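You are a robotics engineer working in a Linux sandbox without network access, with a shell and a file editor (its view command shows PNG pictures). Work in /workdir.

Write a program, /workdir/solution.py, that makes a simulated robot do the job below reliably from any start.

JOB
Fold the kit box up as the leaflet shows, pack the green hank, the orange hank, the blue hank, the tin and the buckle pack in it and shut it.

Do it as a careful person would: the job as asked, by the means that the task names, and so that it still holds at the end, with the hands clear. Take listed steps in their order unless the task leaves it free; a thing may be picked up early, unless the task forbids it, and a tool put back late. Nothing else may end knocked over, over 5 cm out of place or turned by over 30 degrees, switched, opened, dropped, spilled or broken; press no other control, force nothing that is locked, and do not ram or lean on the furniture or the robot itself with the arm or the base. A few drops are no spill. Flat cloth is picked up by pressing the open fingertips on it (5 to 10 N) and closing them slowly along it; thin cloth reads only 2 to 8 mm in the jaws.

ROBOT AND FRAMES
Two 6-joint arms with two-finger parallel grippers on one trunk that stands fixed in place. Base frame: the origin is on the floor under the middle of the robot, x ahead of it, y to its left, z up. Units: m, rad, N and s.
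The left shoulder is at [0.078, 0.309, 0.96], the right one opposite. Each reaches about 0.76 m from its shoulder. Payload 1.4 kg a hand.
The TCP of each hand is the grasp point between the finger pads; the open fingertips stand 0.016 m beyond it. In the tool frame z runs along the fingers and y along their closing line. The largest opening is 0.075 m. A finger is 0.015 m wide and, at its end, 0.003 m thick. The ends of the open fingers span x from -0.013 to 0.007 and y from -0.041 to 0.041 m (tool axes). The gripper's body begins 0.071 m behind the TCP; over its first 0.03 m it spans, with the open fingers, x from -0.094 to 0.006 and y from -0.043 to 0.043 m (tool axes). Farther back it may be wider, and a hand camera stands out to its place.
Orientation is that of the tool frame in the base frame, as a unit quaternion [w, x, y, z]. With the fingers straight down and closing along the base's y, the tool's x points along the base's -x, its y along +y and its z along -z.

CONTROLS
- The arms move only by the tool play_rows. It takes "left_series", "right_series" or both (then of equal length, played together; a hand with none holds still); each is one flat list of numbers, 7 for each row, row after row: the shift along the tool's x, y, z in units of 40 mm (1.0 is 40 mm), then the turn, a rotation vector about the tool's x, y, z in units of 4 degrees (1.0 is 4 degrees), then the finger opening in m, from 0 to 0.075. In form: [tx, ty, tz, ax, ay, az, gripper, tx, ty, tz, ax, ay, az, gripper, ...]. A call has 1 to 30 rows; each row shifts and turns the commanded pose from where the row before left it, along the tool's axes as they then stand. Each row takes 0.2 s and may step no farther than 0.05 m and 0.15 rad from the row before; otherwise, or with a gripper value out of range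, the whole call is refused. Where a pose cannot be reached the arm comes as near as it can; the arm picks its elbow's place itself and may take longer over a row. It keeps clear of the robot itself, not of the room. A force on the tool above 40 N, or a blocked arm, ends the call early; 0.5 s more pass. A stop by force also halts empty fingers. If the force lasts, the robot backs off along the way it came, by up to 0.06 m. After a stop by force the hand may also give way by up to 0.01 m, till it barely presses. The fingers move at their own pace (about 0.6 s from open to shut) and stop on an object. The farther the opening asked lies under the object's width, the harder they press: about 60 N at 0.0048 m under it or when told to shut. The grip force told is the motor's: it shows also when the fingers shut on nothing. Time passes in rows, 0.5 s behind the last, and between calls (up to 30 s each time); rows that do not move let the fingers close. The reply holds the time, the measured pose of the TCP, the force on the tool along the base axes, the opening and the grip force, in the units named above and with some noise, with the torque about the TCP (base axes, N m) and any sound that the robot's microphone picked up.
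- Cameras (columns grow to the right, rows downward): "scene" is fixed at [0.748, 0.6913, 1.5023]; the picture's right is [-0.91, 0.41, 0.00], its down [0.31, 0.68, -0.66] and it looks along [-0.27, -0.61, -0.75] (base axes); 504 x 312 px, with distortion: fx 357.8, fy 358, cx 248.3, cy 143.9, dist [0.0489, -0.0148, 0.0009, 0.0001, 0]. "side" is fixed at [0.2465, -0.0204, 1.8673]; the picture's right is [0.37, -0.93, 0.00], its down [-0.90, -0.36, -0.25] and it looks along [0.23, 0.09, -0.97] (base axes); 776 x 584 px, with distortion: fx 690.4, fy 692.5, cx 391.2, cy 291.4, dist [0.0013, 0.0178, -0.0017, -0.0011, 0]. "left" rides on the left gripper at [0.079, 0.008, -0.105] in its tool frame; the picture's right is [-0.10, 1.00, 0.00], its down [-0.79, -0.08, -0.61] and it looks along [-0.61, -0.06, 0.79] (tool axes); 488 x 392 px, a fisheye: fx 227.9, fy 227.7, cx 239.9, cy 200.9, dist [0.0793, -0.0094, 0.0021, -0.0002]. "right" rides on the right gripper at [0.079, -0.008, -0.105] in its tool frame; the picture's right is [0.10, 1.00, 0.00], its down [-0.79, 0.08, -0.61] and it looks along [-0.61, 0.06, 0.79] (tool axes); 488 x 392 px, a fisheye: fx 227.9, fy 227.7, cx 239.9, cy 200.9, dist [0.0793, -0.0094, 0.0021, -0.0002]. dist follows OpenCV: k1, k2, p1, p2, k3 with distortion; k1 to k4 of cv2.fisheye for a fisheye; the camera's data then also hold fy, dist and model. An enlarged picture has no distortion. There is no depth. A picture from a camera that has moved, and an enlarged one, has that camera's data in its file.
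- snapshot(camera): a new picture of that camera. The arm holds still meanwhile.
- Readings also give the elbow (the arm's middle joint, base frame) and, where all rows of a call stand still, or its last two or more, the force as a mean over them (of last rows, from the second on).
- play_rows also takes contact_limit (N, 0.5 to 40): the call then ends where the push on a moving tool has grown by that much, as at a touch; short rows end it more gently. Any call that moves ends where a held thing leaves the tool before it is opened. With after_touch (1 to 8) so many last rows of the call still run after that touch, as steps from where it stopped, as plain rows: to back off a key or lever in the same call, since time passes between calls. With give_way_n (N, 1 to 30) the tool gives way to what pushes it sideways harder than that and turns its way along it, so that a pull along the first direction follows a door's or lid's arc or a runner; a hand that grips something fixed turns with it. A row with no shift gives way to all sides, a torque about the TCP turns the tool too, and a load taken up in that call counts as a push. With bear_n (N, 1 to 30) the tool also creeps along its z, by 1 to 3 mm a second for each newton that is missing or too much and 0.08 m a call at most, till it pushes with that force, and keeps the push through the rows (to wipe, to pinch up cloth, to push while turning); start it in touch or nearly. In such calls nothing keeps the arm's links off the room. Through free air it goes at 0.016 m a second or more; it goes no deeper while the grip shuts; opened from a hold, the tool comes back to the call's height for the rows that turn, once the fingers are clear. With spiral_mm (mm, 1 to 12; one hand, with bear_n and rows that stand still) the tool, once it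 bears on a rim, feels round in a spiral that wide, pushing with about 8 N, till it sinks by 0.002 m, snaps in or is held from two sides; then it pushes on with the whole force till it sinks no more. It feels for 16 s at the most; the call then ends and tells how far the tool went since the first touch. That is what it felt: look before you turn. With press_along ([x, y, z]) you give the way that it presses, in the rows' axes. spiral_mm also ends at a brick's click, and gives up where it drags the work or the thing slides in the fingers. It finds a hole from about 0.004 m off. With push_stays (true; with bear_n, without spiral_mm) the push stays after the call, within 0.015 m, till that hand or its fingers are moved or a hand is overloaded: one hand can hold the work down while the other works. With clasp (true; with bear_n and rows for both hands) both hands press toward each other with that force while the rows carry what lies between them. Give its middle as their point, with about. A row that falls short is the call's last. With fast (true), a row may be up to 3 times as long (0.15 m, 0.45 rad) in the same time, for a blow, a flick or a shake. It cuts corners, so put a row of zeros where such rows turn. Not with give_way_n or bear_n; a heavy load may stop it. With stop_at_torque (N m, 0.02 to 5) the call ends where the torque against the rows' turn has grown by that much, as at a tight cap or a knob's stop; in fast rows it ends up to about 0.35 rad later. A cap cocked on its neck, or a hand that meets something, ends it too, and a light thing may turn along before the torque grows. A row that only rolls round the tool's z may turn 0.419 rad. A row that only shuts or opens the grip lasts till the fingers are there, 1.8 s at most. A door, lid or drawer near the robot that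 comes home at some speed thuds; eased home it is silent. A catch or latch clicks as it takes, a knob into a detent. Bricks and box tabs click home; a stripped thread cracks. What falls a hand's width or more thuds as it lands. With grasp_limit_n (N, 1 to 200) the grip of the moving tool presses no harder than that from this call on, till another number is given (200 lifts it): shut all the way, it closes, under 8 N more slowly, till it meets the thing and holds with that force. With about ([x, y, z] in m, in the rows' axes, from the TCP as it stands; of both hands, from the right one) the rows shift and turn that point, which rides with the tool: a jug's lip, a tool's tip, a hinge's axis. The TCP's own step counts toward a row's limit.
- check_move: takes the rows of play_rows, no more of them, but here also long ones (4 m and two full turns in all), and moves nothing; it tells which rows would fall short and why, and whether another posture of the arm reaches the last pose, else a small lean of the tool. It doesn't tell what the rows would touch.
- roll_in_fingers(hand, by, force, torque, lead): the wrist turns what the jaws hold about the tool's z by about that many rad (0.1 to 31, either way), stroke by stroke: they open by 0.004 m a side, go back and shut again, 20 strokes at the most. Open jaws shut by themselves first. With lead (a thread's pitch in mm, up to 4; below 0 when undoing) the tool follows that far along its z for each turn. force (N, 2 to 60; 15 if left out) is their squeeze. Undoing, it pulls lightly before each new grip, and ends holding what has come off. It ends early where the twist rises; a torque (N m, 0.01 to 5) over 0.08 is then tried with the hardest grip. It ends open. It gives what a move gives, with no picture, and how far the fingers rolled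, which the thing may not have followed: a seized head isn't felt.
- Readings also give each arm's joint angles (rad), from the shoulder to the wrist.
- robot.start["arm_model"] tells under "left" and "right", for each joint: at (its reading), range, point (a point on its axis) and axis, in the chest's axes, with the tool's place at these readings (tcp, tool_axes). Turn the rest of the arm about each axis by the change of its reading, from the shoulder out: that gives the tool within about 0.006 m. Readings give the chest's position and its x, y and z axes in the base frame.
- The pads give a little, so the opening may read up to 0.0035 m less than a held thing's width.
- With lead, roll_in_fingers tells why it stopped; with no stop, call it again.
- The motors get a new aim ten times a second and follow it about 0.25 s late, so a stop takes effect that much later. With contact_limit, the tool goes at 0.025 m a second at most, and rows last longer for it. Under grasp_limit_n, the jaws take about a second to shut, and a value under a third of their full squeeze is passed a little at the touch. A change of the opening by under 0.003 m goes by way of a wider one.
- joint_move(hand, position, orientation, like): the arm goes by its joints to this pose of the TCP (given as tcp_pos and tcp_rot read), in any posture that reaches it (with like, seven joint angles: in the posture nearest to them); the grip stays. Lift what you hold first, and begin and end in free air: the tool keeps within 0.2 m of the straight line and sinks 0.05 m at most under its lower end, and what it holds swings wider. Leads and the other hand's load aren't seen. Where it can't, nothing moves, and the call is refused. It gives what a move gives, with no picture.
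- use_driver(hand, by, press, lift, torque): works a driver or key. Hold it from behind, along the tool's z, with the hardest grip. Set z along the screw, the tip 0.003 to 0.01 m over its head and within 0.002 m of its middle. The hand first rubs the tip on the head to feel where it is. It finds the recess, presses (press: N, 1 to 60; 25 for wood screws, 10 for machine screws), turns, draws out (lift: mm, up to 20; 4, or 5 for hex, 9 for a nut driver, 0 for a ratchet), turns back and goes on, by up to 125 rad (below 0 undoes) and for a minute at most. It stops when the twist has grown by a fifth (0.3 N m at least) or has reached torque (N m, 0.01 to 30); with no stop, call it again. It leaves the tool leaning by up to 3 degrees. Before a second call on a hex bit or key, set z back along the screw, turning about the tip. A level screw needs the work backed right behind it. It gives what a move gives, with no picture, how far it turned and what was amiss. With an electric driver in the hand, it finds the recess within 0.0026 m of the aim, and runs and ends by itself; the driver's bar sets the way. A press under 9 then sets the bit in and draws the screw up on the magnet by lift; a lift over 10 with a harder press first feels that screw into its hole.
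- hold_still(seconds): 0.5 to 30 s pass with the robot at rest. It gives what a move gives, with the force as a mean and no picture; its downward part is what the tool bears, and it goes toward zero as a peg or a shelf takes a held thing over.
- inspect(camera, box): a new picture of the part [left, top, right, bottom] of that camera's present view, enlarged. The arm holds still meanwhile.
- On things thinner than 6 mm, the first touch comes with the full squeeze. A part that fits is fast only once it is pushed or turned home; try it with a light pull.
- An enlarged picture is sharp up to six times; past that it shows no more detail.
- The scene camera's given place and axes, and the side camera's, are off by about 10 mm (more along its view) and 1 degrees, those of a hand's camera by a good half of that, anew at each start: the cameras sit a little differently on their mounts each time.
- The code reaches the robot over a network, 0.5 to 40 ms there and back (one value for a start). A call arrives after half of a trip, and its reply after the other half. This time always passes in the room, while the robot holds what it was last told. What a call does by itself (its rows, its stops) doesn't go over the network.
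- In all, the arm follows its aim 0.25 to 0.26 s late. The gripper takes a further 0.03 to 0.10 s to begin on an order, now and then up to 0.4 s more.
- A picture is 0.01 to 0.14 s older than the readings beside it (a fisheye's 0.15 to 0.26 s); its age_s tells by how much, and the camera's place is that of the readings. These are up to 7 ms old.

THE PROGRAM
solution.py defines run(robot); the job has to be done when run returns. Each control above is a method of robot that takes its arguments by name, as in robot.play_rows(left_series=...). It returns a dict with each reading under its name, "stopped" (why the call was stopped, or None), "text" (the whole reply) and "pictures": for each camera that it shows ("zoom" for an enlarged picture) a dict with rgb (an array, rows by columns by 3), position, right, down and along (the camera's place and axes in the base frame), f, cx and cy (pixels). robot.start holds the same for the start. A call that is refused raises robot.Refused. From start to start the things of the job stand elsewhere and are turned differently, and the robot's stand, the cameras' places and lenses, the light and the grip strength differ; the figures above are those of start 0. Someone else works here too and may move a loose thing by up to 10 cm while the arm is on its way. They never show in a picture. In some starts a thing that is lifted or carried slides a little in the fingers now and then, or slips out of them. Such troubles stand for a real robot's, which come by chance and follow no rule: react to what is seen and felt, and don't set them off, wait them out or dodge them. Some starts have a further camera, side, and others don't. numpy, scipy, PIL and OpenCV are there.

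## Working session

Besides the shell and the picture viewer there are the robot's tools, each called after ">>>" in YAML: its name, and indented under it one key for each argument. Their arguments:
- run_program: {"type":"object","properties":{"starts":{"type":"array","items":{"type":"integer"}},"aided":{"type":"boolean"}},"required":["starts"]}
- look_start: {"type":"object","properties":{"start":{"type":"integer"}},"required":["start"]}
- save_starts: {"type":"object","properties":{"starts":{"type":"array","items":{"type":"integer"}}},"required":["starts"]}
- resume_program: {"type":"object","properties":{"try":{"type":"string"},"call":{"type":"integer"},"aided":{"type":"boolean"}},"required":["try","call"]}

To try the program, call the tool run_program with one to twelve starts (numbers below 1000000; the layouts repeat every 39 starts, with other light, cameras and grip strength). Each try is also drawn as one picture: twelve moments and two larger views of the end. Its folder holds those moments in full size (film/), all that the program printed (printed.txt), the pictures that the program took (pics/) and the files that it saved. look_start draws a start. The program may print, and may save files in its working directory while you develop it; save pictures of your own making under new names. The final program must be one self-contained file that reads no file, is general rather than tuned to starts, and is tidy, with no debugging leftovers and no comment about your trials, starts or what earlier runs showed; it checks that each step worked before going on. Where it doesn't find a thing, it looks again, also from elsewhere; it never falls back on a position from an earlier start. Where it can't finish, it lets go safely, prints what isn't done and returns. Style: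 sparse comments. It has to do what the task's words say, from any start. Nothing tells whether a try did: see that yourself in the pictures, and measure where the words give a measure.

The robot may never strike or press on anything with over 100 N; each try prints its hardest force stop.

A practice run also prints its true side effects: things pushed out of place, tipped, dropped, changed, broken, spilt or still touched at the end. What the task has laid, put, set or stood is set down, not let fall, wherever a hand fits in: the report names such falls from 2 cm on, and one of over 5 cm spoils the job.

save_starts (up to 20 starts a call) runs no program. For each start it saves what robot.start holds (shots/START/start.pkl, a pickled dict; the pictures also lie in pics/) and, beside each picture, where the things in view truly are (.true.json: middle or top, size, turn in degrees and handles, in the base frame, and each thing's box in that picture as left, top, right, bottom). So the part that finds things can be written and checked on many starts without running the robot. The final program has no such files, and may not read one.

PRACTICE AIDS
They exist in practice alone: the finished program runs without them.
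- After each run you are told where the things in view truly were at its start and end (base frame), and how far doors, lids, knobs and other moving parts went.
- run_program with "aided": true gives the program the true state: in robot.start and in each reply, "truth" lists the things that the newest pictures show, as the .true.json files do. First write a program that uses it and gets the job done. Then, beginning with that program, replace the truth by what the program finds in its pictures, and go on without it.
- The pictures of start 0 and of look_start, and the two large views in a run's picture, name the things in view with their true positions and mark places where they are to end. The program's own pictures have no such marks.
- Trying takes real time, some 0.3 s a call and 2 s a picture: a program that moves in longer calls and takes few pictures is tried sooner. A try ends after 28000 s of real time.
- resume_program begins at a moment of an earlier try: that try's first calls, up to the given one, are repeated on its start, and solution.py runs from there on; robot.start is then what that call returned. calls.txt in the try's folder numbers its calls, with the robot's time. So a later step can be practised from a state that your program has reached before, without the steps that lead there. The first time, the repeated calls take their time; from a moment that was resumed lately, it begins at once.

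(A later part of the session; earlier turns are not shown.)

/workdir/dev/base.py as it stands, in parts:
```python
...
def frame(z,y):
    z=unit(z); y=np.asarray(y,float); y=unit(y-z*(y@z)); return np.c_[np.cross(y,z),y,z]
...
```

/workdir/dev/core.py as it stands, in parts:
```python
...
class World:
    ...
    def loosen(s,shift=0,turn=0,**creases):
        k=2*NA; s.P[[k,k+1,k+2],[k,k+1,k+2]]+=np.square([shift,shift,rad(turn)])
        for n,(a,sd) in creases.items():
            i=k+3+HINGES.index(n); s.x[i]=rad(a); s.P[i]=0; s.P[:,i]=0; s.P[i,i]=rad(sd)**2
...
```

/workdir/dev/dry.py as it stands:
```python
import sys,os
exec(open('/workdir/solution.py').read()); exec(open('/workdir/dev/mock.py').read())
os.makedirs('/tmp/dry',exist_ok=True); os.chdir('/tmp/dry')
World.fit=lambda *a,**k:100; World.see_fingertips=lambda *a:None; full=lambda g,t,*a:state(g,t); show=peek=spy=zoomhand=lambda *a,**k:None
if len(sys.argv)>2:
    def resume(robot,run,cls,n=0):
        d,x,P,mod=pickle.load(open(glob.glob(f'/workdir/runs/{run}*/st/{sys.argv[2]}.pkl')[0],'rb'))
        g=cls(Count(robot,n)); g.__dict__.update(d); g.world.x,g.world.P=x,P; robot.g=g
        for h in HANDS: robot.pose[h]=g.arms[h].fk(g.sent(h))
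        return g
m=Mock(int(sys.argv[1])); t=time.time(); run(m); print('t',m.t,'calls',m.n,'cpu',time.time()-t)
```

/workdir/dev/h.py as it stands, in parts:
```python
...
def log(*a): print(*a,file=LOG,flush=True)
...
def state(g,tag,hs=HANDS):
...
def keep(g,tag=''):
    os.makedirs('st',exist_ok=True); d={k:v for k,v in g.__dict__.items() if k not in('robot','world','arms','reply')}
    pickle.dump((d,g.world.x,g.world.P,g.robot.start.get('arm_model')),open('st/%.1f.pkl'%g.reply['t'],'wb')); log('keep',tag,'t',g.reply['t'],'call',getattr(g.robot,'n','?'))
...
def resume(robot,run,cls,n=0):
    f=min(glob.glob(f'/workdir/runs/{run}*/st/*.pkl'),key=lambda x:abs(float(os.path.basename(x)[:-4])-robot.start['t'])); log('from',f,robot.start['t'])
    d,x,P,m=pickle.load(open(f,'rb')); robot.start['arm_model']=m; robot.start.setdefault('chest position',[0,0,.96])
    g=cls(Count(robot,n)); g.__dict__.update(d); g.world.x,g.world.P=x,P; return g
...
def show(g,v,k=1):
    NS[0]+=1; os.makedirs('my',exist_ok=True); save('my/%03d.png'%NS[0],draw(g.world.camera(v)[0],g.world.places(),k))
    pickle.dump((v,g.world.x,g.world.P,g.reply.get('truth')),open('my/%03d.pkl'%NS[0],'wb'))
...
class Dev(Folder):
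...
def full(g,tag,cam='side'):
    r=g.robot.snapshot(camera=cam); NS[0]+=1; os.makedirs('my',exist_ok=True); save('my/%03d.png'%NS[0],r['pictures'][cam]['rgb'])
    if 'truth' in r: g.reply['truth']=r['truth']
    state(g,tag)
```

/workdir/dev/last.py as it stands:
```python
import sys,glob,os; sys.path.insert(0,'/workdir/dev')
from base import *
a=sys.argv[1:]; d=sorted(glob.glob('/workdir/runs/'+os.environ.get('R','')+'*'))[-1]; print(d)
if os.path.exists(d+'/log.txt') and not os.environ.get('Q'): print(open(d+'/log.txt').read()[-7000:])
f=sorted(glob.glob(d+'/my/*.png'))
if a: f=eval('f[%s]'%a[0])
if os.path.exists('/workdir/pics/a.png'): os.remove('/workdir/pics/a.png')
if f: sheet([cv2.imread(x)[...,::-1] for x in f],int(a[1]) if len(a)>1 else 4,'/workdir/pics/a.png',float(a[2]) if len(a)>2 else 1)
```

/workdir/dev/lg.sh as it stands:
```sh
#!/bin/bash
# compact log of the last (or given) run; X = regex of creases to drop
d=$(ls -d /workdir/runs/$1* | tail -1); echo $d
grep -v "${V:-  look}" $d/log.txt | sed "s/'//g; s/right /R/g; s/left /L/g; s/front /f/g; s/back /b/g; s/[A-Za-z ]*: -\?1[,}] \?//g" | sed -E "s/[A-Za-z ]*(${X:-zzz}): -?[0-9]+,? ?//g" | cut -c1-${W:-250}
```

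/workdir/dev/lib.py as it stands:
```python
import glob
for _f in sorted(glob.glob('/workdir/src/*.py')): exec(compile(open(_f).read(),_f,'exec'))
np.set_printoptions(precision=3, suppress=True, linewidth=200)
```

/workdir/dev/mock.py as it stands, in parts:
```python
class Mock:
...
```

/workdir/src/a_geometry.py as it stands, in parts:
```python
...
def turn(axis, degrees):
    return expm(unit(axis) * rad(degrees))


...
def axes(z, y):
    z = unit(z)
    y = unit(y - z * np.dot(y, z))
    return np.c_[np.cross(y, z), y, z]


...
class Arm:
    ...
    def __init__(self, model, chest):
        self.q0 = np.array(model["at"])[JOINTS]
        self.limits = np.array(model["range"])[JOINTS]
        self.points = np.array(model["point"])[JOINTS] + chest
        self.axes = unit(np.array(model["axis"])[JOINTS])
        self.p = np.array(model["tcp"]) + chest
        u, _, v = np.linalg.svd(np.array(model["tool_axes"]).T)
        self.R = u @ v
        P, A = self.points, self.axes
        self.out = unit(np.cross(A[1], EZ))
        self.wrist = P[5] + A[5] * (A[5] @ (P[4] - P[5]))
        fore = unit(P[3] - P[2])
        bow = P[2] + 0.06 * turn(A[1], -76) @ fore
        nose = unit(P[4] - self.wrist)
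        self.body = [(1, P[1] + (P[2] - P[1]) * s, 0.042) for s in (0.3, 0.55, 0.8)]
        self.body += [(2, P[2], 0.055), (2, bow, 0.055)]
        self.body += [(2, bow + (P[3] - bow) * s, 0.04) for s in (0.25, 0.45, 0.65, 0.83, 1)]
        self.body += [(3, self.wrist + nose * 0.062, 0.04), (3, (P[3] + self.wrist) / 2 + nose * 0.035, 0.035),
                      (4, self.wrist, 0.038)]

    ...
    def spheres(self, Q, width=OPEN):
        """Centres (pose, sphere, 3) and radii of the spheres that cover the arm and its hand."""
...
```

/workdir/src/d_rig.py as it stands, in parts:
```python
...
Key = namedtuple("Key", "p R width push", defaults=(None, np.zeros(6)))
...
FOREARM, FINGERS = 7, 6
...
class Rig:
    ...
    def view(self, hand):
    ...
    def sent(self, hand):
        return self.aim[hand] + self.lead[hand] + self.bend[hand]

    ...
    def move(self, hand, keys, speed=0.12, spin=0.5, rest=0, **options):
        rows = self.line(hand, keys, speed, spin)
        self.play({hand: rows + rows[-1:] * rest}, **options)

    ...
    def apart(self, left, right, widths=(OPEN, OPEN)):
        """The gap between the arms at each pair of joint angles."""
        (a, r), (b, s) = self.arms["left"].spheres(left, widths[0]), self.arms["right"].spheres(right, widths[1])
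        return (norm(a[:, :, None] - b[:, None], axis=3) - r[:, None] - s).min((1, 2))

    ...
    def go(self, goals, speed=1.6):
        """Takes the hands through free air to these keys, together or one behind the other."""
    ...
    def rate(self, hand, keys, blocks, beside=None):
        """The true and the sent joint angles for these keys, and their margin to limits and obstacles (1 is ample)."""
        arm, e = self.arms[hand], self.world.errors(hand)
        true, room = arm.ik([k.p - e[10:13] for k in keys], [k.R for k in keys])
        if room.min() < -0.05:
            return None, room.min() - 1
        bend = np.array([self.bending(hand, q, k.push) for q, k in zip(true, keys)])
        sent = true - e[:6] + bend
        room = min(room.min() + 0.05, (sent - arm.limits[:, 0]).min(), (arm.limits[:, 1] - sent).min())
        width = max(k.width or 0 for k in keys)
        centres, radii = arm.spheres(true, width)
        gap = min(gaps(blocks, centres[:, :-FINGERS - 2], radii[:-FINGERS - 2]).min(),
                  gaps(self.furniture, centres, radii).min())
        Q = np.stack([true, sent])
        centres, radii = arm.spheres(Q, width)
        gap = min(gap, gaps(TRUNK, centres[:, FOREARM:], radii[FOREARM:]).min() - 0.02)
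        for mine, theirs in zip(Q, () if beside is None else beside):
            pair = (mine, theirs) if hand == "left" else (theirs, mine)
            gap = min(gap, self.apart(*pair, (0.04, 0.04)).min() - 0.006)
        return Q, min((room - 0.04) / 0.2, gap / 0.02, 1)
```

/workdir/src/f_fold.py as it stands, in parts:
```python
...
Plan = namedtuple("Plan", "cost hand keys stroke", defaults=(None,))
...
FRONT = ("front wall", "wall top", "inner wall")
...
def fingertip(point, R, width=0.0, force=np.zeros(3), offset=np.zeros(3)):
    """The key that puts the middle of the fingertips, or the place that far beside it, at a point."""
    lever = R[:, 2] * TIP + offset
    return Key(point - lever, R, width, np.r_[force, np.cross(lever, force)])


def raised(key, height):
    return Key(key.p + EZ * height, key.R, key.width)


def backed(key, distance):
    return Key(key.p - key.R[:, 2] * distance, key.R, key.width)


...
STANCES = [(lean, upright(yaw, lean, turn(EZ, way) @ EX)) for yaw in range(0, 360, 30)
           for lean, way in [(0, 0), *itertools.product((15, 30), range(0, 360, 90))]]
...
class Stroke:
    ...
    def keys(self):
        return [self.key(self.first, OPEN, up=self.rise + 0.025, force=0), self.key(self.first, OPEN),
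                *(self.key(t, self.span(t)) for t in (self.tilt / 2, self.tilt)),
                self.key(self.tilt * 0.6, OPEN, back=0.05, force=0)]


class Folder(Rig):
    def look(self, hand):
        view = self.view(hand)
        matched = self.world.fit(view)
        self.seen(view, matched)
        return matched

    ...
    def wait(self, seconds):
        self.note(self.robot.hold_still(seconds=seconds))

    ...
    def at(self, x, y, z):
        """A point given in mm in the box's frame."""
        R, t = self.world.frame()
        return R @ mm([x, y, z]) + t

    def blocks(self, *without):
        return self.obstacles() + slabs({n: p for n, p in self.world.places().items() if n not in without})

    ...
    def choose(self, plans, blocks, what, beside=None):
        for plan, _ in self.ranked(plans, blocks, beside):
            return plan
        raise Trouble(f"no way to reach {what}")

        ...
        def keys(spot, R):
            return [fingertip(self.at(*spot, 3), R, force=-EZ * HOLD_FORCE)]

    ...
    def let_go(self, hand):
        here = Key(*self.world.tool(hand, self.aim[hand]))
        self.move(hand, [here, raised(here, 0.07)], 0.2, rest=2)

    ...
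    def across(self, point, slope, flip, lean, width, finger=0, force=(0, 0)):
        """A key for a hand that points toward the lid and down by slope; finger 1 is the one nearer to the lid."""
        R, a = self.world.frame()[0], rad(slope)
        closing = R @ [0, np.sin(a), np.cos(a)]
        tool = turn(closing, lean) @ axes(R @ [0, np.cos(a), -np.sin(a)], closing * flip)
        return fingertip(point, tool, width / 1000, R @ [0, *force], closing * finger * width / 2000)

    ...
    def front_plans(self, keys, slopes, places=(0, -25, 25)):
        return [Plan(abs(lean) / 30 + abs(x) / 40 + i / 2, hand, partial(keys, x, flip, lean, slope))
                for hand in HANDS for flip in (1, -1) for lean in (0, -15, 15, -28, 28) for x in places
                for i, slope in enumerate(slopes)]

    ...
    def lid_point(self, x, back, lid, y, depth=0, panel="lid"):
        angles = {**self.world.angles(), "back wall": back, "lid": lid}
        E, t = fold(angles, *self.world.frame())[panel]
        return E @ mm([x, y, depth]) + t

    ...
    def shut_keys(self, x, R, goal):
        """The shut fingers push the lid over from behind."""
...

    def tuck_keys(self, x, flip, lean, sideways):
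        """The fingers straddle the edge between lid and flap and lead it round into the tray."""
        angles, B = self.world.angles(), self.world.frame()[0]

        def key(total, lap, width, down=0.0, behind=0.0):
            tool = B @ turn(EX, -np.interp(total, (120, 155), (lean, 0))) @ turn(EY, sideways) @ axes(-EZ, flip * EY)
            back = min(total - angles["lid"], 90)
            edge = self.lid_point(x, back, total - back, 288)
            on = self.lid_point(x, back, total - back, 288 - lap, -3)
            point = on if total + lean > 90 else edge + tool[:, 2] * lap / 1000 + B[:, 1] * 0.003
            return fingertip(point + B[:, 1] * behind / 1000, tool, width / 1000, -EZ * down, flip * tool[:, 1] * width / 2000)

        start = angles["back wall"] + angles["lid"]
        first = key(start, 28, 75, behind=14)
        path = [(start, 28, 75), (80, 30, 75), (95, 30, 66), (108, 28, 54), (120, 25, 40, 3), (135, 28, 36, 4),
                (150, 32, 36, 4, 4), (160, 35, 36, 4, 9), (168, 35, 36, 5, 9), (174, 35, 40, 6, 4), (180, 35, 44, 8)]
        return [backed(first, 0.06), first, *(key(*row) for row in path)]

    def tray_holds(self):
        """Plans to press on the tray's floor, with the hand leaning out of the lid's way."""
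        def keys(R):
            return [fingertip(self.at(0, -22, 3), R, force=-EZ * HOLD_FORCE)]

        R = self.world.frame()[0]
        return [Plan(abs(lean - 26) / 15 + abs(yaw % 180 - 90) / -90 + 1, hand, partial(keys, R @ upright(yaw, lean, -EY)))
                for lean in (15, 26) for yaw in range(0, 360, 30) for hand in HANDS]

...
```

```bash
cd /workdir && python3 - <<'E'
p='src/a_geometry.py'; s=open(p).read()
s=s.replace("""        self.body += [(2, bow + (P[3] - bow) * s, 0.04) for s in (0.25, 0.45, 0.65, 0.83, 1)]
        self.body += [(3, self.wrist + nose * 0.062, 0.04), (3, (P[3] + self.wrist) / 2 + nose * 0.035, 0.035),
                      (4, self.wrist, 0.038)]""","""        self.body += [(2, bow + (P[3] - bow) * s, 0.038) for s in (0.25, 0.45, 0.65)]
        self.body += [(2, P[3] - fore * 0.028 + np.cross(fore, A[1]) * 0.045, 0.04), (2, P[3], 0.047)]
        self.body += [(3, self.wrist + nose * 0.068, 0.035), (3, (P[3] + self.wrist) / 2 + nose * 0.05, 0.034),
                      (4, self.wrist, 0.038)]""")
open(p,'w').write(s)
E
cat > /tmp/t2.py <<'E'
exec(open('/workdir/dev/h.py').read()); exec(open('/workdir/dev/mock.py').read())
m=Mock(10)
d,x,P,mod=pickle.load(open('/workdir/runs/062_start10/st/679.1.pkl','rb'))
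g=Dev(m); g.__dict__.update(d); g.world.x,g.world.P=x,P
K=g.tuck_keys(-40,1,20,-15)[:7]
Q,mg=g.rate('left',K,[]); 
for nm,o in (('sent',g.sent('right')),('actual',g.q['right'])):
  print(nm,(g.apart(Q[1],o,(.06,0))*1e3).round())
  (a,r),(b,s)=g.arms['left'].spheres(Q[1,5],.06),g.arms['right'].spheres(o,0.)
  G=cdist(a[0],b[0])-r[:,None]-s; print(np.unravel_index(G.argmin(),G.shape))
E
python3 /tmp/t2.py; python3 /tmp/t.py | grep -v None | awk '{print}' | cut -c1-120 | grep arm\', | sort -t'[' -k2 | awk '$NF+0>5 || $(NF)~/^1[0-9]/'
```

```text
sent [210. 165. 152.  66.  28.   4.  -1.]
(np.int64(29), np.int64(9))
actual [175. 139. 124.  71.  32.  11.  -6.]
(np.int64(25), np.int64(9))
('arm', (11, 13), 'the arm would meet the other arm') 5 [-16.  -9.  -6.  13.  18.]
('arm', (10, 13), 'the arm would meet the other arm') 10 [-16. -12.  -6.   5.  13.]
('arm', (10, 14), 'the arm would meet the other arm') 13 [-17. -12.  -5.  -1.  18.]
('arm', (11, 18), 'the arm would meet the other arm') 4 [-23. -14. -10.  -4.   6.]
('arm', (9, 13), 'the arm would meet the other arm') 2 [-4. -2.  1.  4.  6.]
('arm', (9, 10), 'the arm would meet the other arm') 15 [-9. -2.  1.  2.  6.]
```

```bash
cd /workdir && python3 - <<'E'
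p='src/f_fold.py'; s=open(p).read()
i=s.index("    def tuck_keys("); j=s.index("    def tray_holds(")
s=s[:i]+'''    def tuck_keys(self, x, flip, behind, ahead, sideways):
        """The fingers take the flap lengthwise and swing the lid over; then they straddle its edge and lead it in."""
        angles, B = self.world.angles(), self.world.frame()[0]
        start = angles["back wall"] + angles["lid"]

        def key(total, lap, width, down=0.0, drag=0.0):
            lean = np.interp(total, (50, 90, 130, 150, 170), (behind, 0, -ahead, -ahead, -ahead / 2))
            tool = B @ turn(EX, -lean) @ turn(EY, sideways) @ axes(-EZ, flip * EY)
            rear, slant = flip * tool[:, 1], rad(total + lean - 90)
            back = np.interp(total, (start, 100, 115), (angles["back wall"], 84, 90))
            span = min(width / 1000, 0.047 * np.cos(slant + 0.1)) if total < 135 else width / 1000
            middle = self.lid_point(x, back, total - back, 289) + lap / 1000 * (
                tool[:, 2] * np.cos(max(slant, 0)) + rear * np.sin(max(slant, 0))) - rear * span / 2
            return fingertip(middle + B[:, 1] * drag / 1000, tool, width / 1000, -EZ * down)

        first = key(start, 18, 75)
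        path = [(start, 18, 40), (62, 18, 40, 1), (80, 20, 40, 2), (98, 22, 40, 3), (115, 24, 40, 4), (130, 26, 40, 4),
                (142, 30, 38, 4), (153, 32, 36, 4, 5), (162, 35, 36, 4, 9), (170, 35, 36, 5, 9), (175, 35, 40, 6, 4),
                (180, 35, 44, 8)]
        return [backed(first, 0.05), first, *(key(*row) for row in path)]

'''+s[j:]
open(p,'w').write(s)
p='src/d_rig.py'; s=open(p).read()
s=s.replace("radii[FOREARM:]).min() - 0.02)","radii[FOREARM:]).min() - 0.007)").replace("(0.04, 0.04)).min() - 0.006)","(0.04, 0.04)).min() - 0.012)")
open(p,'w').write(s)
E
cat > solution.py <<'E'
exec(open('/workdir/dev/h.py').read())
def run(robot):
    g=resume(robot,'062',Dev,357)
    try:
        o,h='right','left'
        k=Key(*g.world.tool(o,g.aim[o]),0.); b=backed(k,.075)
        g.move(o,[k,b,Key(b.p+g.at(0,-110,10)-g.at(0,0,0),b.R,OPEN)],.2,rest=2)
        beside=np.array([[g.aim[o]],[g.sent(o)]])
        plans=[Plan(abs(be-32)/15+abs(ah-20)/20+abs(sw)/25+abs(x)/100,h,partial(g.tuck_keys,x,flip,be,ah,sw)) for x in (0,-30,30) for flip in (1,-1) for be in (32,22) for ah in (20,10,0) for sw in (0,-15,15)]
        p=g.choose(plans,g.blocks('back wall','lid','flap','left wing','right wing'),'lid',beside); log(p.cost,p.keys.args)
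        g.go({h:p.keys()[0]}); g.look(h); K=p.keys()
        g.move(h,K[1:2]*2+K[2:3],.1,rest=4,grasp_limit_n=12); full(g,'grip','scene')
        for i in (3,5,7): g.move(h,K[i:i+2],.1); full(g,'swing','scene'); show(g,g.view(o))
        keep(g)
        for k in K[9:]: g.move(h,[k],.08,rest=1); full(g,'push','scene'); show(g,g.view(o)); keep(g)
        g.wait(3); state(g,'held')
        g.let_go(h); full(g,'free','scene'); show(g,g.view(o)); g.wait(3); full(g,'free','scene')
    except Trouble as e: log(e)
E
python3 dev/dry.py 10 679.1 2>&1 | cut -c1-100 | grep -v keep | tail -16
```

```text
no way to reach lid
t 2.7 calls 1 cpu 0.5796434879302979
```

```bash
cd /workdir && cat > /tmp/t2.py <<'E'
exec(open('/workdir/dev/h.py').read()); exec(open('/workdir/dev/mock.py').read())
m=Mock(10)
d,x,P,mod=pickle.load(open('/workdir/runs/062_start10/st/679.1.pkl','rb'))
g=Dev(m); g.__dict__.update(d); g.world.x,g.world.P=x,P
B=g.blocks('back wall','lid','flap','left wing','right wing')
for h in HANDS:
 for flip in (1,-1):
  for be in (32,22):
   for ah in (20,10,0):
    print(h,flip,be,ah,[round(g.rate(h,g.tuck_keys(0,flip,be,ah,sw),B)[1],2) for sw in (-15,0,15)])
K=g.tuck_keys(0,1,32,20,0); Q,mg=g.rate('left',K,B); print(deg(Q[0]).round())
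E
python3 /tmp/t2.py
```

```text
left 1 32 20 [np.float64(-1.9), np.float64(-2.17), np.float64(-2.41)]
left 1 32 10 [np.float64(-1.62), np.float64(-1.91), np.float64(-2.18)]
left 1 32 0 [np.float64(-1.35), np.float64(-1.65), np.float64(-2.0)]
left 1 22 20 [np.float64(-1.9), np.float64(-2.17), np.float64(-2.41)]
left 1 22 10 [np.float64(-1.62), np.float64(-1.91), np.float64(-2.18)]
left 1 22 0 [np.float64(-1.35), np.float64(-1.65), np.float64(-2.0)]
left -1 32 20 [np.float64(-1.65), np.float64(-1.88), np.float64(-2.08)]
left -1 32 10 [np.float64(-1.65), np.float64(-1.88), np.float64(-2.08)]
left -1 32 0 [np.float64(-1.65), np.float64(-1.88), np.float64(-2.08)]
left -1 22 20 [np.float64(-1.6), np.float64(-1.77), np.float64(-2.05)]
left -1 22 10 [np.float64(-1.6), np.float64(-1.77), np.float64(-1.93)]
left -1 22 0 [np.float64(-1.6), np.float64(-1.77), np.float64(-1.93)]
right 1 32 20 [np.float64(-2.88), np.float64(-3.26), np.float64(-3.58)]
right 1 32 10 [np.float64(-2.88), np.float64(-3.26), np.float64(-3.58)]
right 1 32 0 [np.float64(-2.88), np.float64(-3.26), np.float64(-3.58)]
right 1 22 20 [np.float64(-2.53), np.float64(-2.92), np.float64(-3.27)]
right 1 22 10 [np.float64(-2.53), np.float64(-2.92), np.float64(-3.27)]
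right 1 22 0 [np.float64(-2.53), np.float64(-2.92), np.float64(-3.27)]
right -1 32 20 [np.float64(-2.35), np.float64(-2.78), np.float64(-3.18)]
right -1 32 10 [np.float64(-2.35), np.float64(-2.78), np.float64(-3.18)]
right -1 32 0 [np.float64(-2.35), np.float64(-2.78), np.float64(-3.18)]
right -1 22 20 [np.float64(-2.03), np.float64(-2.44), np.float64(-2.85)]
right -1 22 10 [np.float64(-2.03), np.float64(-2.44), np.float64(-2.85)]
right -1 22 0 [np.float64(-2.03), np.float64(-2.44), np.float64(-2.85)]Traceback (most recent call last):
  File "/tmp/t2.py", line 11, in <module>
    K=g.tuck_keys(0,1,32,20,0); Q,mg=g.rate('left',K,B); print(deg(Q[0]).round())
                                                                   ~^^^
TypeError: 'NoneType' object is not subscriptable
```

```bash
cd /workdir && cat > /tmp/t2.py <<'E'
exec(open('/workdir/dev/h.py').read()); exec(open('/workdir/dev/mock.py').read())
m=Mock(10)
d,x,P,mod=pickle.load(open('/workdir/runs/062_start10/st/679.1.pkl','rb'))
g=Dev(m); g.__dict__.update(d); g.world.x,g.world.P=x,P
print(g.world.x[BOX:BOX+3])
B=g.world.frame()[0]
for h in HANDS:
 for flip in (1,-1):
  for sw in (-15,-30,-45):
    out=[]
    for total in (45,70,90,110,130,150,170):
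        back=min(90,total-10); p=g.lid_point(-40,back,total-back,280); ok=[]
        for lean in range(-45,61,5):
            tool=B@turn(EX,-lean)@turn(EY,sw)@axes(-EZ,flip*EY)
            if g.rate(h,[fingertip(p,tool,.04)],[TABLE_TOP])[1]>0.2: ok.append(lean)
        out.append('%d:%s'%(total,'%d..%d'%(min(ok),max(ok)) if ok else '-'))
    print(h,flip,sw,*out)
E
python3 /tmp/t2.py
```

```text
[ 0.41  -0.052  0.079]
left 1 -15 45:-45..60 70:-25..60 90:-15..60 110:-5..60 130:0..60 150:0..60 170:0..60
left 1 -30 45:-45..60 70:-40..50 90:-25..60 110:-15..60 130:-10..60 150:-10..60 170:-5..60
left 1 -45 45:-45..-5 70:-45..25 90:-40..40 110:-30..60 130:-25..60 150:-20..60 170:-15..60
left -1 -15 45:- 70:- 90:- 110:50..60 130:-10..60 150:-10..60 170:-10..60
left -1 -30 45:- 70:-45..-45 90:-35..-30 110:-25..60 130:-20..60 150:-20..60 170:-20..45
left -1 -45 45:- 70:- 90:-45..60 110:-40..60 130:-35..60 150:-30..45 170:-30..0
right 1 -15 45:-45..-15 70:-45..-5 90:-45..5 110:-45..15 130:-45..25 150:-45..40 170:-45..50
right 1 -30 45:-45..-5 70:-45..5 90:-45..20 110:-45..30 130:-45..45 150:-45..55 170:-45..60
right 1 -45 45:-45..5 70:-45..20 90:-45..35 110:-45..50 130:-40..60 150:-45..60 170:-45..60
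right -1 -15 45:- 70:- 90:- 110:- 130:- 150:- 170:-
right -1 -30 45:-45..-45 70:- 90:- 110:- 130:- 150:- 170:-
right -1 -45 45:-40..-40 70:- 90:- 110:- 130:- 150:- 170:-
```

```bash
cd /workdir && cat >> /tmp/t2.py <<'E'
for k in g.tuck_keys(0,1,32,0,-15):
    q,room=g.arms['left'].ik(k.p,k.R); print((B.T@(k.p-g.at(0,0,0))*1e3).round(),deg(q).round(),room.round(2))
E
python3 /tmp/t2.py | tail -14
```

```text
[-12. 243. 189.] [[  4.   5. 117.  36.  62.  18.]] [0.91]
[  1. 217. 148.] [[  8.  12. 119.  25.  64.  22.]] [0.97]
[  1. 220. 146.] [[  7.  12. 120.  25.  63.  22.]] [0.97]
[  1. 170. 184.] [[ 20.  13. 106.  38.  77.  30.]] [0.88]
[  1. 111. 201.] [[33. 25. 83. 55. 93. 38.]] [0.57]
[  1.  52. 202.] [[ 41.  41.  56.  72. 101.  44.]] [0.28]
[  1.   8. 190.] [[ 45.  54.  36.  80. 101.  48.]] [0.1]
[  1. -16. 170.] [[ 46.  64.  20.  85. 102.  50.]] [-0.18]
[  1. -35. 148.] [[ 48.  71.  14.  86. 102.  51.]] [-0.34]
[ -0. -40. 127.] [[ 48.  73.  14.  84. 102.  52.]] [-0.31]
[ -1. -41. 109.] [[ 48.  69.  27.  76. 102.  52.]] [-0.07]
[ -3. -45.  92.] [[ 49.  69.  29.  73. 102.  52.]] [-0.03]
[ -3. -53.  82.] [[ 49.  75.  19.  77. 102.  53.]] [-0.21]
[ -4. -60.  71.] [[ 50.  79.  14.  78. 102.  53.]] [-0.32]
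```

```bash
cd /workdir && sed -i 's/for x in (0,-30,30)/for x in (0,-25,-50)/; s/for sw in (0,-15,15)/for sw in (0,-15,-30)/; s/abs(sw)\/25/abs(sw)\/40/' solution.py && python3 dev/dry.py 10 679.1 2>&1 | cut -c1-100 | grep -v keep | tail -16
```

```text
2.9166666666666665 (-50, 1, 22, 0, -30)
  look 0 left 100.00 {'front wall': 90, 'wall top': 63, 'inner wall': 124, 'back wall': 34, 'lid': 1
7 grip L tip -41 213 130 | miss -0 0 -0 | F 0 0 0 | w 40.0 g 0 R tip -2 -165 80 | miss -0 -0 0 | F 0
9 swing L tip -40 110 187 | miss 0 -0 0 | F 0 0 0 | w 40.0 g 0 R tip -2 -165 80 | miss -0 -0 0 | F 0
10 swing L tip -39 8 176 | miss -0 0 -0 | F 0 0 0 | w 40.0 g 0 R tip -2 -165 80 | miss -0 -0 0 | F 0
12 swing L tip -41 -35 135 | miss -0 0 -0 | F 0 0 0 | w 38.0 g 0 R tip -2 -165 80 | miss -0 -0 0 | F
13 push L tip -43 -40 113 | miss -0 0 0 | F 0 0 0 | w 36.0 g 0 R tip -2 -165 80 | miss -0 -0 0 | F 0
14 push L tip -45 -41 94 | miss 0 -0 -0 | F 0 0 0 | w 36.0 g 0 R tip -2 -165 80 | miss -0 -0 0 | F 0
15 push L tip -47 -45 78 | miss -0 0 0 | F 0 0 0 | w 36.0 g 0 R tip -2 -165 80 | miss -0 -0 0 | F 0 
15 push L tip -48 -53 67 | miss -0 0 0 | F 0 0 0 | w 40.0 g 0 R tip -2 -165 80 | miss -0 -0 0 | F 0 
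16 push L tip -50 -60 56 | miss -0 0 -0 | F 0 0 0 | w 44.0 g 0 R tip -2 -165 80 | miss -0 -0 0 | F 0
19 held L tip -50 -60 56 | miss -0 0 -0 | F 0 0 0 | w 44.0 g 0 R tip -2 -165 80 | miss -0 -0 0 | F 0
21 free L tip -50 -60 126 | miss 0 0 -0 | F 0 0 0 | w 44.0 g 0 R tip -2 -165 80 | miss -0 -0 0 | F 0
24 free L tip -50 -60 126 | miss 0 0 -0 | F 0 0 0 | w 44.0 g 0 R tip -2 -165 80 | miss -0 -0 0 | F 0
t 24.0 calls 12 cpu 0.7118959426879883
```

>>> resume_program:
  try: "062_start10"
  call: 357
  aided: true

```text
start 10: the program ran to its end; ended at 703 s after 31 calls; force stops 1, the hardest at 40 N; side effects: kit lid is still touched; picture: runs/064_start10/film.png
truly, at the start (base frame, m): kit box middle [0.41, -0.068, 0.741], turned 4.0 degrees; green hank middle [0.61, -0.254, 0.75], turned 169.0 degrees; kit box inside top [0.41, -0.066, 0.743], turned 4.0 degrees; orange hank middle [0.394, -0.451, 0.75], turned 175.0 degrees; blue hank middle [0.473, 0.386, 0.75], turned 14.0 degrees; tin middle [0.353, -0.39, 0.749], turned 160.0 degrees; buckle pack middle [0.289, 0.377, 0.749], turned -29.0 degrees; cord end fuser plug middle [0.28, 0.553, 0.83], turned 180.0 degrees; kit box left front ear middle [0.29, -0.185, 0.741], turned to -0.0 degrees (shut 90.0, open 0.0); kit box inner wall middle [0.422, -0.235, 0.741], turned to -0.0 degrees (shut 90.0, open 0.0); kit box wall top middle [0.42, -0.206, 0.741], turned to -0.0 degrees (shut 90.0, open 0.0); top right parts cabinet drawer middle [0.495, 0.665, 0.904], slid to 0.0 (shut 0.0, open 0.125); kit box front wall middle [0.418, -0.176, 0.741], turned to -0.0 degrees (shut 90.0, open 0.0); middle right parts cabinet drawer middle [0.495, 0.665, 0.84], slid to 0.0 (shut 0.0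, open 0.125); kit box left side middle [0.282, -0.078, 0.741], turned to 0.0 degrees (shut 90.0, open 0.0); cord end fuser cord middle [0.279, 0.641, 0.76]
truly, at the end (base frame, m): kit box middle [0.438, -0.37, 0.753], turned 4.0 degrees; green hank middle [0.61, -0.254, 0.75], turned 169.0 degrees; kit box inside top [0.438, -0.369, 0.755], turned 4.0 degrees; orange hank middle [0.396, -0.463, 0.75], turned -169.0 degrees; blue hank middle [0.473, 0.386, 0.75], turned 14.0 degrees; tin middle [0.352, -0.437, 0.749], turned 156.0 degrees; buckle pack middle [0.289, 0.377, 0.749], turned -29.0 degrees; kit box lid flap middle [0.418, -0.114, 0.842], turned to 96.6 degrees (shut 90.0, open 0.0); kit box lid middle [0.422, -0.171, 0.791], turned to 6.6 degrees (shut 90.0, open 0.0); kit box left lid wing middle [0.326, -0.184, 0.811], turned to 89.1 degrees (shut 90.0, open 0.0); kit box back wall middle [0.43, -0.265, 0.75], turned to 27.1 degrees (shut 90.0, open 0.0); kit box right lid wing middle [0.517, -0.169, 0.811], turned to 95.7 degrees (shut 90.0, open 0.0); kit box right back ear middle [0.503, -0.288, 0.768], turned to 97.7 degrees (shut 90.0, open 0.0); kit box left back ear middle [0.359, -0.299, 0.769], turned to 97.3 degrees (shut 90.0, open 0.0); kit box right side middle [0.538, -0.359, 0.78], turned to 91.3 degrees (shut 90.0, open 0.0); kit box left side middle [0.336, -0.374, 0.78], turned to 89.1 degrees (shut 90.0, open 0.0)
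truly, parts that move: kit box left front ear turns from 90 (shut) to 0 (open) degrees: -0 at the start, -0 to 89.6 on the way, 89.6 at the end; kit box inner wall turns from 90 (shut) to 0 (open) degrees: -0 at the start, -0 to 91.9 on the way, 91.9 at the end; kit box wall top turns from 90 (shut) to 0 (open) degrees: -0 at the start, -0 to 87.3 on the way, 87.3 at the end; top right parts cabinet drawer slides from 0 (shut) to 125 (open) mm: 0 at the start, 0 to 0 on the way, 0 at the end; kit box front wall turns from 90 (shut) to 0 (open) degrees: -0 at the start, -0 to 89.5 on the way, 89.5 at the end; middle right parts cabinet drawer slides from 0 (shut) to 125 (open) mm: 0 at the start, 0 to 0 on the way, 0 at the end; kit box left side turns from 90 (shut) to 0 (open) degrees: 0 at the start, 0 to 89.1 on the way, 89.1 at the end; kit box lid turns from 90 (shut) to 0 (open) degrees: 27.5 at the start, 6.6 to 29.2 on the way, 6.6 at the end
```

```bash
cd /workdir && X='ear|wall top|inner wall|fwall|side' W=260 V=zzz dev/lg.sh;  Q=1 python3 dev/last.py ':' 5 .7
```

```text
/workdir/runs/064_start10
from /workdir/runs/062_start10/st/679.1.pkl 679.1
2.9166666666666665 (-50, 1, 22, 0, -30)
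  look 1 L0.99 {bwall: 35, lid: 9, flap: 97,Lwing: 89,Rwing: 96} [409.899 -52.42    4.502]
687 grip L tip -45 215 127 | miss 4 -1 4 | F -2 -0 1 | w 54.6 g 0 R tip -2 -164 81 | miss 0 0 -0 | F -0 1 -1 | w 74.6 g 0 {lid flap: 96, Llid wing: 89, lid: 9,Rlid wing: 96, bwall: 35,} [(0.421, -0.06, 3.0, 0)]
689 swing L tip -47 115 175 | miss 7 -5 12 | F -4 6 -3 | w 43.7 g 14 R tip -2 -164 81 | miss 0 0 -0 | F 2 0 -3 | w 74.6 g 0 {lid flap: 94,Llid wing: 89,lid: 11,Rlid wing: 96,} [(0.421, -0.102, 3.0, 2)]
691 swing L tip -50 18 159 | miss 11 -10 17 | F -4 10 -2 | w 43.2 g 13 R tip -2 -164 81 | miss -0 0 -0 | F 0 0 -2 | w 74.6 g 0 {lid flap: 104,Llid wing: 89, lid: 12,} [(0.427, -0.208, 3.0, 0)]
692 swing L tip -50 -22 118 | miss 9 -13 17 | F -3 8 -1 | w 43.1 g 12 R tip -1 -164 81 | miss -0 0 -1 | F 1 0 -2 | w 74.6 g 0 {lid flap: 124, Llid wing: 89, lid: 10, bwall: 34,Rlid wing: 96,} [(0.433, -0.298, 3.0, 0)]
keep  t 692.1 call 371
693 push L tip -52 -26 96 | miss 9 -14 17 | F 1 0 3 | w 42.9 g 11 R tip -1 -164 81 | miss -0 0 -1 | F 2 0 -2 | w 74.6 g 0 {lid flap: 131, Llid wing: 89, lid: 9, bwall: 27,Rlid wing: 96,} [(0.432, -0.318, 3.0, 0)]
keep  t 693.3 call 374
694 push L tip -54 -29 79 | miss 9 -12 15 | F 1 -1 4 | w 42.9 g 10 R tip -1 -164 81 | miss -0 0 -1 | F 1 -0 -2 | w 74.6 g 0 {lid flap: 135, Llid wing: 89, lid: 13, bwall: 24,Rlid wing: 96,} [(0.432, -0.33, 3.0, 5)]
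keep  t 694.3 call 377
695 push L tip -55 -34 66 | miss 8 -11 11 | F -0 4 5 | w 42.9 g 11 R tip -1 -164 81 | miss -0 0 -1 | F 1 -0 -2 | w 74.6 g 0 {lid flap: 135, Llid wing: 89, lid: 22, bwall: 24,Rlid wing: 96,} [(0.434, -0.336, 4.0, 16)]
keep  t 695.3 call 380
696 push L tip -55 -47 57 | miss 6 -7 10 | F -1 8 4 | w 42.9 g 11 R tip -1 -164 81 | miss -0 0 -1 | F -0 1 -2 | w 74.6 g 0 {lid flap: 100, Llid wing: 89, lid: 29, bwall: 24,Rlid wing: 96,} [(0.436, -0.345, 4.0, 24)]
keep  t 696.3 call 383
698 push L tip -65 -41 21 | miss 15 -19 35 | F -1 2 1 | w 44.3 g 0 R tip -1 -164 82 | miss -1 0 -1 | F 0 0 -2 | w 74.6 g 0 {lid flap: 97, Llid wing: 89, lid: 7, bwall: 26,Rlid wing: 96,} [(0.437, -0.357, 5.0, 26)]
keep  t 697.8 call 386
701 held L tip -65 -41 21 | miss 15 -19 35 | F -0 2 1 | w 44.3 g 0 R tip -1 -164 82 | miss -1 0 -1 | F 1 0 -2 | w 74.6 g 0 {lid flap: 97, Llid wing: 89, lid: 7, bwall: 26,Rlid wing: 96,} [(0.437, -0.357, 5.0, 26)]
WHY [the hardest at 40 N, stopped in row 5 (Rhand): the force on the tool passed its limit at 40 N (the readings are from after the stop); the commanded pose is now the measured one]
stopped in row 5 (Rhand): the force on the tool passed its limit at 40 N (the readings are from after the stop); the commanded pose is now the measured one
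/workdir/runs/064_start10
```

View /workdir/pics/a.png

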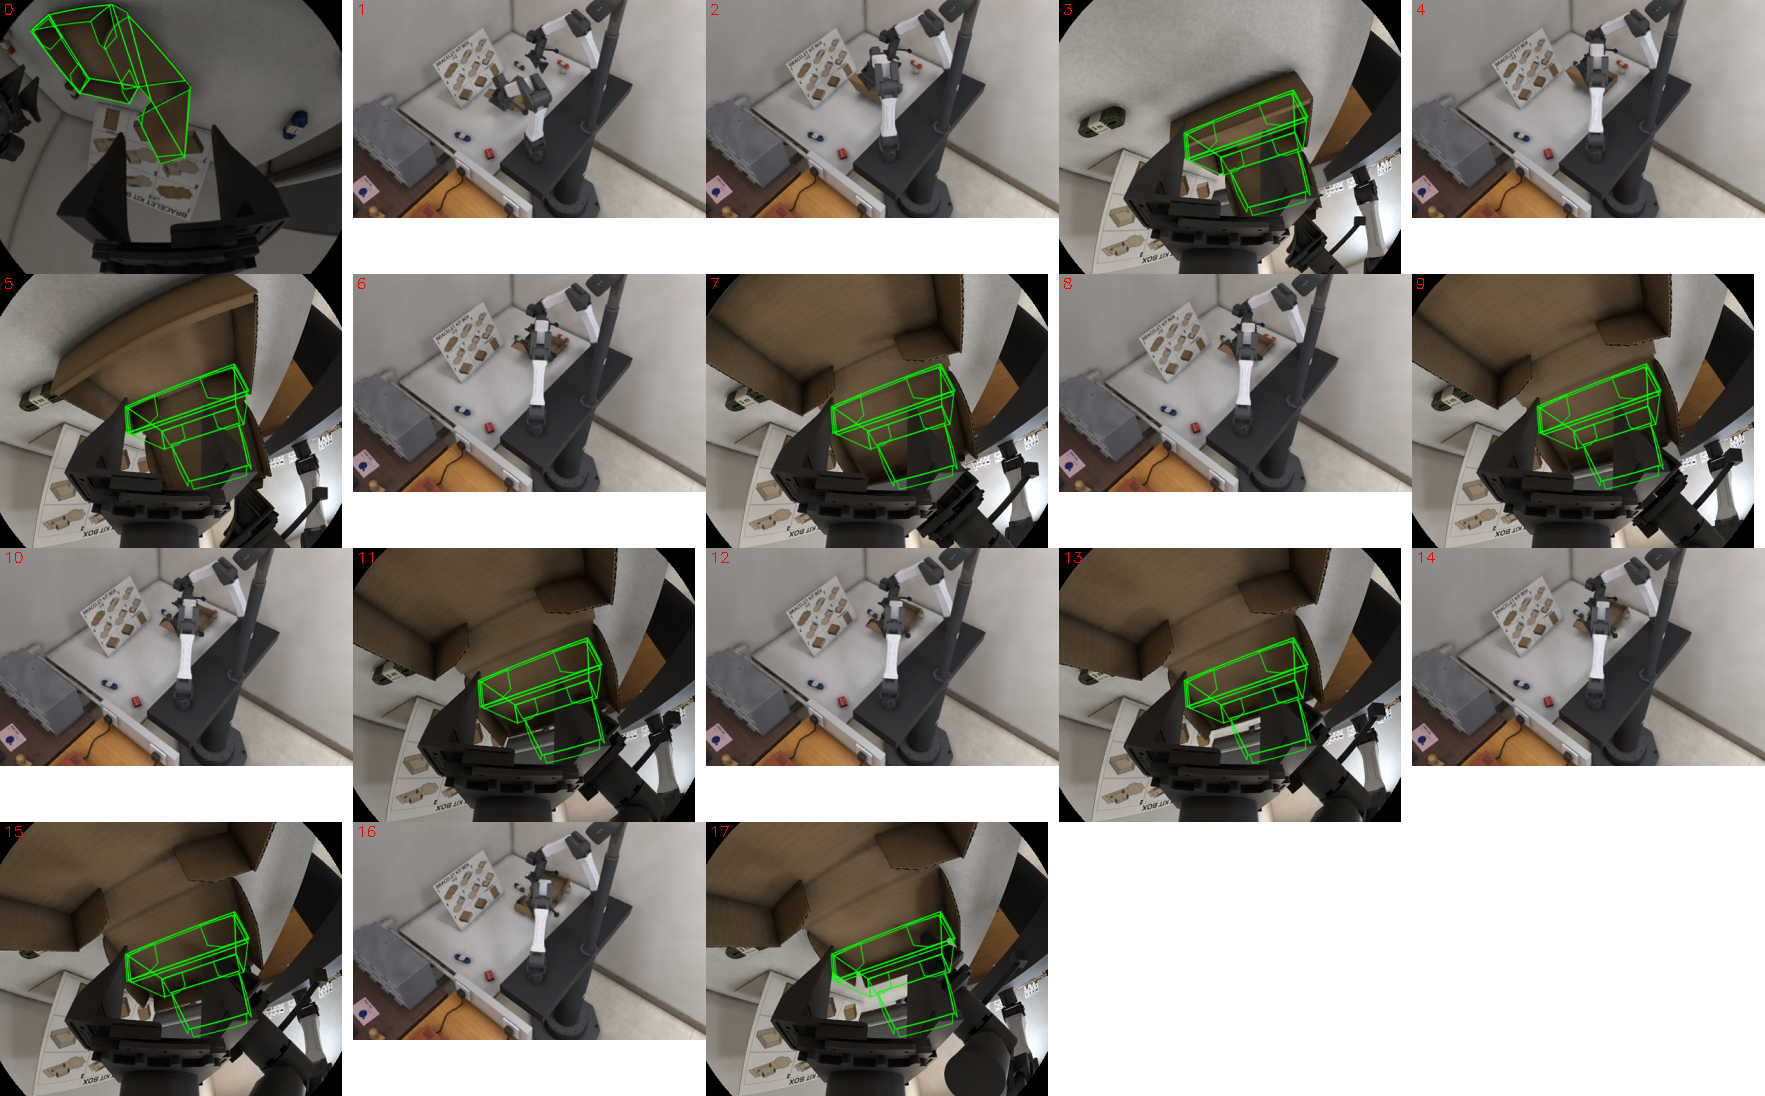

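```bash
cd /workdir
python3 - <<'E'
p='src/f_fold.py'; s=open(p).read()
i=s.index("    def tuck_keys("); j=s.index("    def tray_holds(")
s=s[:i]+'''    def brace_keys(self, x, flip, lean, slope):
        """The fingers straddle the front wall's top and press it down and toward the lid."""
        pressed = self.across(self.at(x, -77, 46), slope, flip, lean, 18, 0, (8, -18))
        wide = self.across(self.at(x, -77, 48), slope, flip, lean, 30)
        return [raised(wide, 0.05), wide, pressed]

'''+s[j:]
open(p,'w').write(s)
E
cat > solution.py <<'E'
exec(open('/workdir/dev/h.py').read())
def run(robot):
    g=resume(robot,'060',Dev,345)
    try:
        o,h='right','left'
        k=Key(*g.world.tool(o,g.aim[o]),0.); g.move(o,[k,backed(k,.09)],.2)
        b=g.choose([p for p in g.front_plans(g.brace_keys,(55,),(0,)) if p.hand==o],g.blocks(*FRONT),'ridge'); log(b.cost,b.keys.args)
        beside=g.rate(o,b.keys()[-1:],[])[0]
        P=[Plan(lean/25+abs(x)/100,h,partial(g.shut_keys,x,R,180)) for lean,R in STANCES for x in (0,-30)]
        P=[p for p in P if g.rate(h,p.keys(),[TABLE_TOP])[1]>.2]
        p=g.choose([p._replace(keys=partial(g.shut_keys,*p.keys.args[:2],135)) for p in P],g.blocks('back wall','lid','flap','left wing','right wing'),'lid',beside); log(p.cost,p.keys.args)
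        g.go({o:b.keys()[0],h:p.keys()[0]}); g.look(o); g.look(h)
        g.move(o,b.keys()[1:],.1,rest=3,grasp_limit_n=200); full(g,'brace','scene'); g.world.loosen(.003,1); g.look(h)
        K=g.shut_keys(*p.keys.args[:2],180); g.move(h,K[1:3],.12); state(g,'behind')
        for i in (3,5,7): g.move(h,K[i:i+2],.12); full(g,'push','scene')
        g.move(h,K[9:10],.12); full(g,'135','scene'); keep(g)
        B=b.keys(); g.move(o,[B[1],backed(B[1],.07)._replace(width=OPEN)],.2,rest=2); full(g,'alone','scene'); show(g,g.view(o)); keep(g)
        for k in K[10:]: g.move(h,[k],.08,rest=1); full(g,'push','scene'); show(g,g.view(o)); keep(g)
    except Trouble as e: log(e)
E
python3 dev/dry.py 10 665.9 2>&1 | cut -c1-130 | grep -v keep | tail -26
```

```text
0.0 (0, 1, 0, 55)
0.6 (0, array([[ 0.   ,  1.   , -0.   ],
       [ 0.966, -0.   , -0.259],
       [-0.259,  0.   , -0.966]]), 135)
  look 0 right 100.00 {'front wall': 90, 'wall top': 63, 'inner wall': 125, 'back wall': 15, 'lid': -1, 'flap': 97, 'left side': 9
  look 0 left 100.00 {'front wall': 90, 'wall top': 63, 'inner wall': 125, 'back wall': 15, 'lid': -1, 'flap': 97, 'left side': 90
7 brace L tip -1 305 81 | miss -0 0 0 | F 0 0 0 | w 0.0 g 0 R tip 0 -77 46 | miss -0 -0 -0 | F 0 0 0 | w 18.0 g 0 
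  look 0 left 100.00 {'front wall': 90, 'wall top': 63, 'inner wall': 125, 'back wall': 15, 'lid': -1, 'flap': 97, 'left side': 90
8 behind L tip -1 290 21 | miss 0 0 -0 | F 0 0 0 | w 0.0 g 0 R tip 0 -77 46 | miss -0 -0 -0 | F 0 0 0 | w 18.0 g 0 
10 push L tip -1 188 137 | miss -0 0 -0 | F 0 0 0 | w 0.0 g 0 R tip 0 -77 46 | miss -0 -0 -0 | F 0 0 0 | w 18.0 g 0 
12 push L tip -1 87 163 | miss 0 -0 -0 | F 0 0 0 | w 0.0 g 0 R tip 0 -77 46 | miss -0 -0 -0 | F 0 0 0 | w 18.0 g 0 
13 push L tip -0 32 151 | miss 0 0 -0 | F 0 0 0 | w 0.0 g 0 R tip 0 -77 46 | miss -0 -0 -0 | F 0 0 0 | w 18.0 g 0 
14 135 L tip -0 6 138 | miss 0 -0 -0 | F 0 0 0 | w 0.0 g 0 R tip 0 -77 46 | miss -0 -0 -0 | F 0 0 0 | w 18.0 g 0 
16 alone L tip -0 6 138 | miss 0 -0 -0 | F 0 0 0 | w 0.0 g 0 R tip -0 -117 105 | miss -0 0 -0 | F 0 0 0 | w 75.0 g 0 
17 push L tip -0 -17 117 | miss -0 0 -0 | F 0 0 0 | w 0.0 g 0 R tip -0 -117 105 | miss -0 0 -0 | F 0 0 0 | w 75.0 g 0 
18 push L tip -0 -33 91 | miss -0 -0 0 | F 0 0 0 | w 0.0 g 0 R tip -0 -117 105 | miss -0 0 -0 | F 0 0 0 | w 75.0 g 0 
19 push L tip -0 -39 60 | miss 0 0 0 | F 0 0 0 | w 0.0 g 0 R tip -0 -117 105 | miss -0 0 -0 | F 0 0 0 | w 75.0 g 0 
t 19.000000000000004 calls 12 cpu 1.665436029434204
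```

```bash
cd /workdir && sed -i 's/backed(B\[1\],.07)._replace(width=OPEN)\]/Key(B[1].p+g.at(0,-90,60)-g.at(0,0,0),B[1].R,OPEN)]/; s/g.move(o,\[B\[1\],Key/g.move(o,[B[1],backed(B[1],.025),Key/' solution.py && python3 dev/dry.py 10 665.9 2>&1 | cut -c1-130 | grep -v keep | tail -3
```

```text
18 push L tip -0 -33 91 | miss -0 -0 0 | F 0 0 0 | w 0.0 g 0 R tip -0 -167 108 | miss 0 0 0 | F 0 0 0 | w 75.0 g 0 
19 push L tip -0 -39 60 | miss 0 0 0 | F 0 0 0 | w 0.0 g 0 R tip -0 -167 108 | miss 0 0 0 | F 0 0 0 | w 75.0 g 0 
t 19.200000000000003 calls 12 cpu 1.670586347579956
```

>>> resume_program:
  try: "060_start10"
  call: 345
  aided: true

```text
start 10: the program ran to its end; ended at 675 s after 5 calls; force stops 0; side effects: kit front is still touched; kit inner is still touched; picture: runs/065_start10/film.png
truly, at the start (base frame, m): kit box middle [0.41, -0.068, 0.741], turned 4.0 degrees; green hank middle [0.61, -0.254, 0.75], turned 169.0 degrees; kit box inside top [0.41, -0.066, 0.743], turned 4.0 degrees; orange hank middle [0.394, -0.451, 0.75], turned 175.0 degrees; blue hank middle [0.473, 0.386, 0.75], turned 14.0 degrees; tin middle [0.353, -0.39, 0.749], turned 160.0 degrees; buckle pack middle [0.289, 0.377, 0.749], turned -29.0 degrees; cord end fuser plug middle [0.28, 0.553, 0.83], turned 180.0 degrees; kit box left front ear middle [0.29, -0.185, 0.741], turned to -0.0 degrees (shut 90.0, open 0.0); kit box inner wall middle [0.422, -0.235, 0.741], turned to -0.0 degrees (shut 90.0, open 0.0); kit box wall top middle [0.42, -0.206, 0.741], turned to -0.0 degrees (shut 90.0, open 0.0); top right parts cabinet drawer middle [0.495, 0.665, 0.904], slid to 0.0 (shut 0.0, open 0.125); kit box front wall middle [0.418, -0.176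, 0.741], turned to -0.0 degrees (shut 90.0, open 0.0); middle right parts cabinet drawer middle [0.495, 0.665, 0.84], slid to 0.0 (shut 0.0, open 0.125); kit box left side middle [0.282, -0.078, 0.741], turned to 0.0 degrees (shut 90.0, open 0.0); cord end fuser cord middle [0.279, 0.641, 0.76]
truly, at the end (base frame, m): kit box middle [0.413, -0.059, 0.768], turned 3.0 degrees; green hank middle [0.61, -0.254, 0.75], turned 169.0 degrees; kit box inside top [0.413, -0.058, 0.77], turned 3.0 degrees; orange hank middle [0.394, -0.451, 0.75], turned 175.0 degrees; blue hank middle [0.473, 0.386, 0.75], turned 14.0 degrees; tin middle [0.353, -0.39, 0.749], turned 160.0 degrees; buckle pack middle [0.289, 0.377, 0.749], turned -29.0 degrees; kit box front wall middle [0.418, -0.145, 0.767], turned to 89.5 degrees (shut 90.0, open 0.0); kit box inner wall middle [0.417, -0.138, 0.769], turned to 90.1 degrees (shut 90.0, open 0.0); kit box wall top middle [0.418, -0.15, 0.793], turned to 89.1 degrees (shut 90.0, open 0.0); kit box lid flap middle [0.397, 0.217, 0.841], turned to 96.6 degrees (shut 90.0, open 0.0); kit box left front ear middle [0.345, -0.146, 0.768], turned to 89.6 degrees (shut 90.0, open 0.0); kit box lid middle [0.401, 0.146, 0.811], turned to -2.2 degrees (shut 90.0, open 0.0); kit box left side middle [0.312, -0.073, 0.793], turned to 89.2 degrees (shut 90.0, open 0.0); kit box right side middle [0.514, -0.062, 0.793], turned to 91.3 degrees (shut 90.0, open 0.0); kit box right lid wing middle [0.496, 0.153, 0.831], turned to 95.7 degrees (shut 90.0, open 0.0)
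truly, parts that move: kit box left front ear turns from 90 (shut) to 0 (open) degrees: -0 at the start, -0 to 89.6 on the way, 89.6 at the end; kit box inner wall turns from 90 (shut) to 0 (open) degrees: -0 at the start, -0 to 91.9 on the way, 90.1 at the end; kit box wall top turns from 90 (shut) to 0 (open) degrees: -0 at the start, -0 to 89.1 on the way, 89.1 at the end; top right parts cabinet drawer slides from 0 (shut) to 125 (open) mm: 0 at the start, 0 to 0 on the way, 0 at the end; kit box front wall turns from 90 (shut) to 0 (open) degrees: -0 at the start, -0 to 89.5 on the way, 89.5 at the end; middle right parts cabinet drawer slides from 0 (shut) to 125 (open) mm: 0 at the start, 0 to 0 on the way, 0 at the end; kit box left side turns from 90 (shut) to 0 (open) degrees: 0 at the start, 0 to 89.2 on the way, 89.2 at the end; kit box left back ear turns from 90 (shut) to 0 (open) degrees: 98.1 at the start, 98.1 to 98.1 on the way, 98.1 at the end
```

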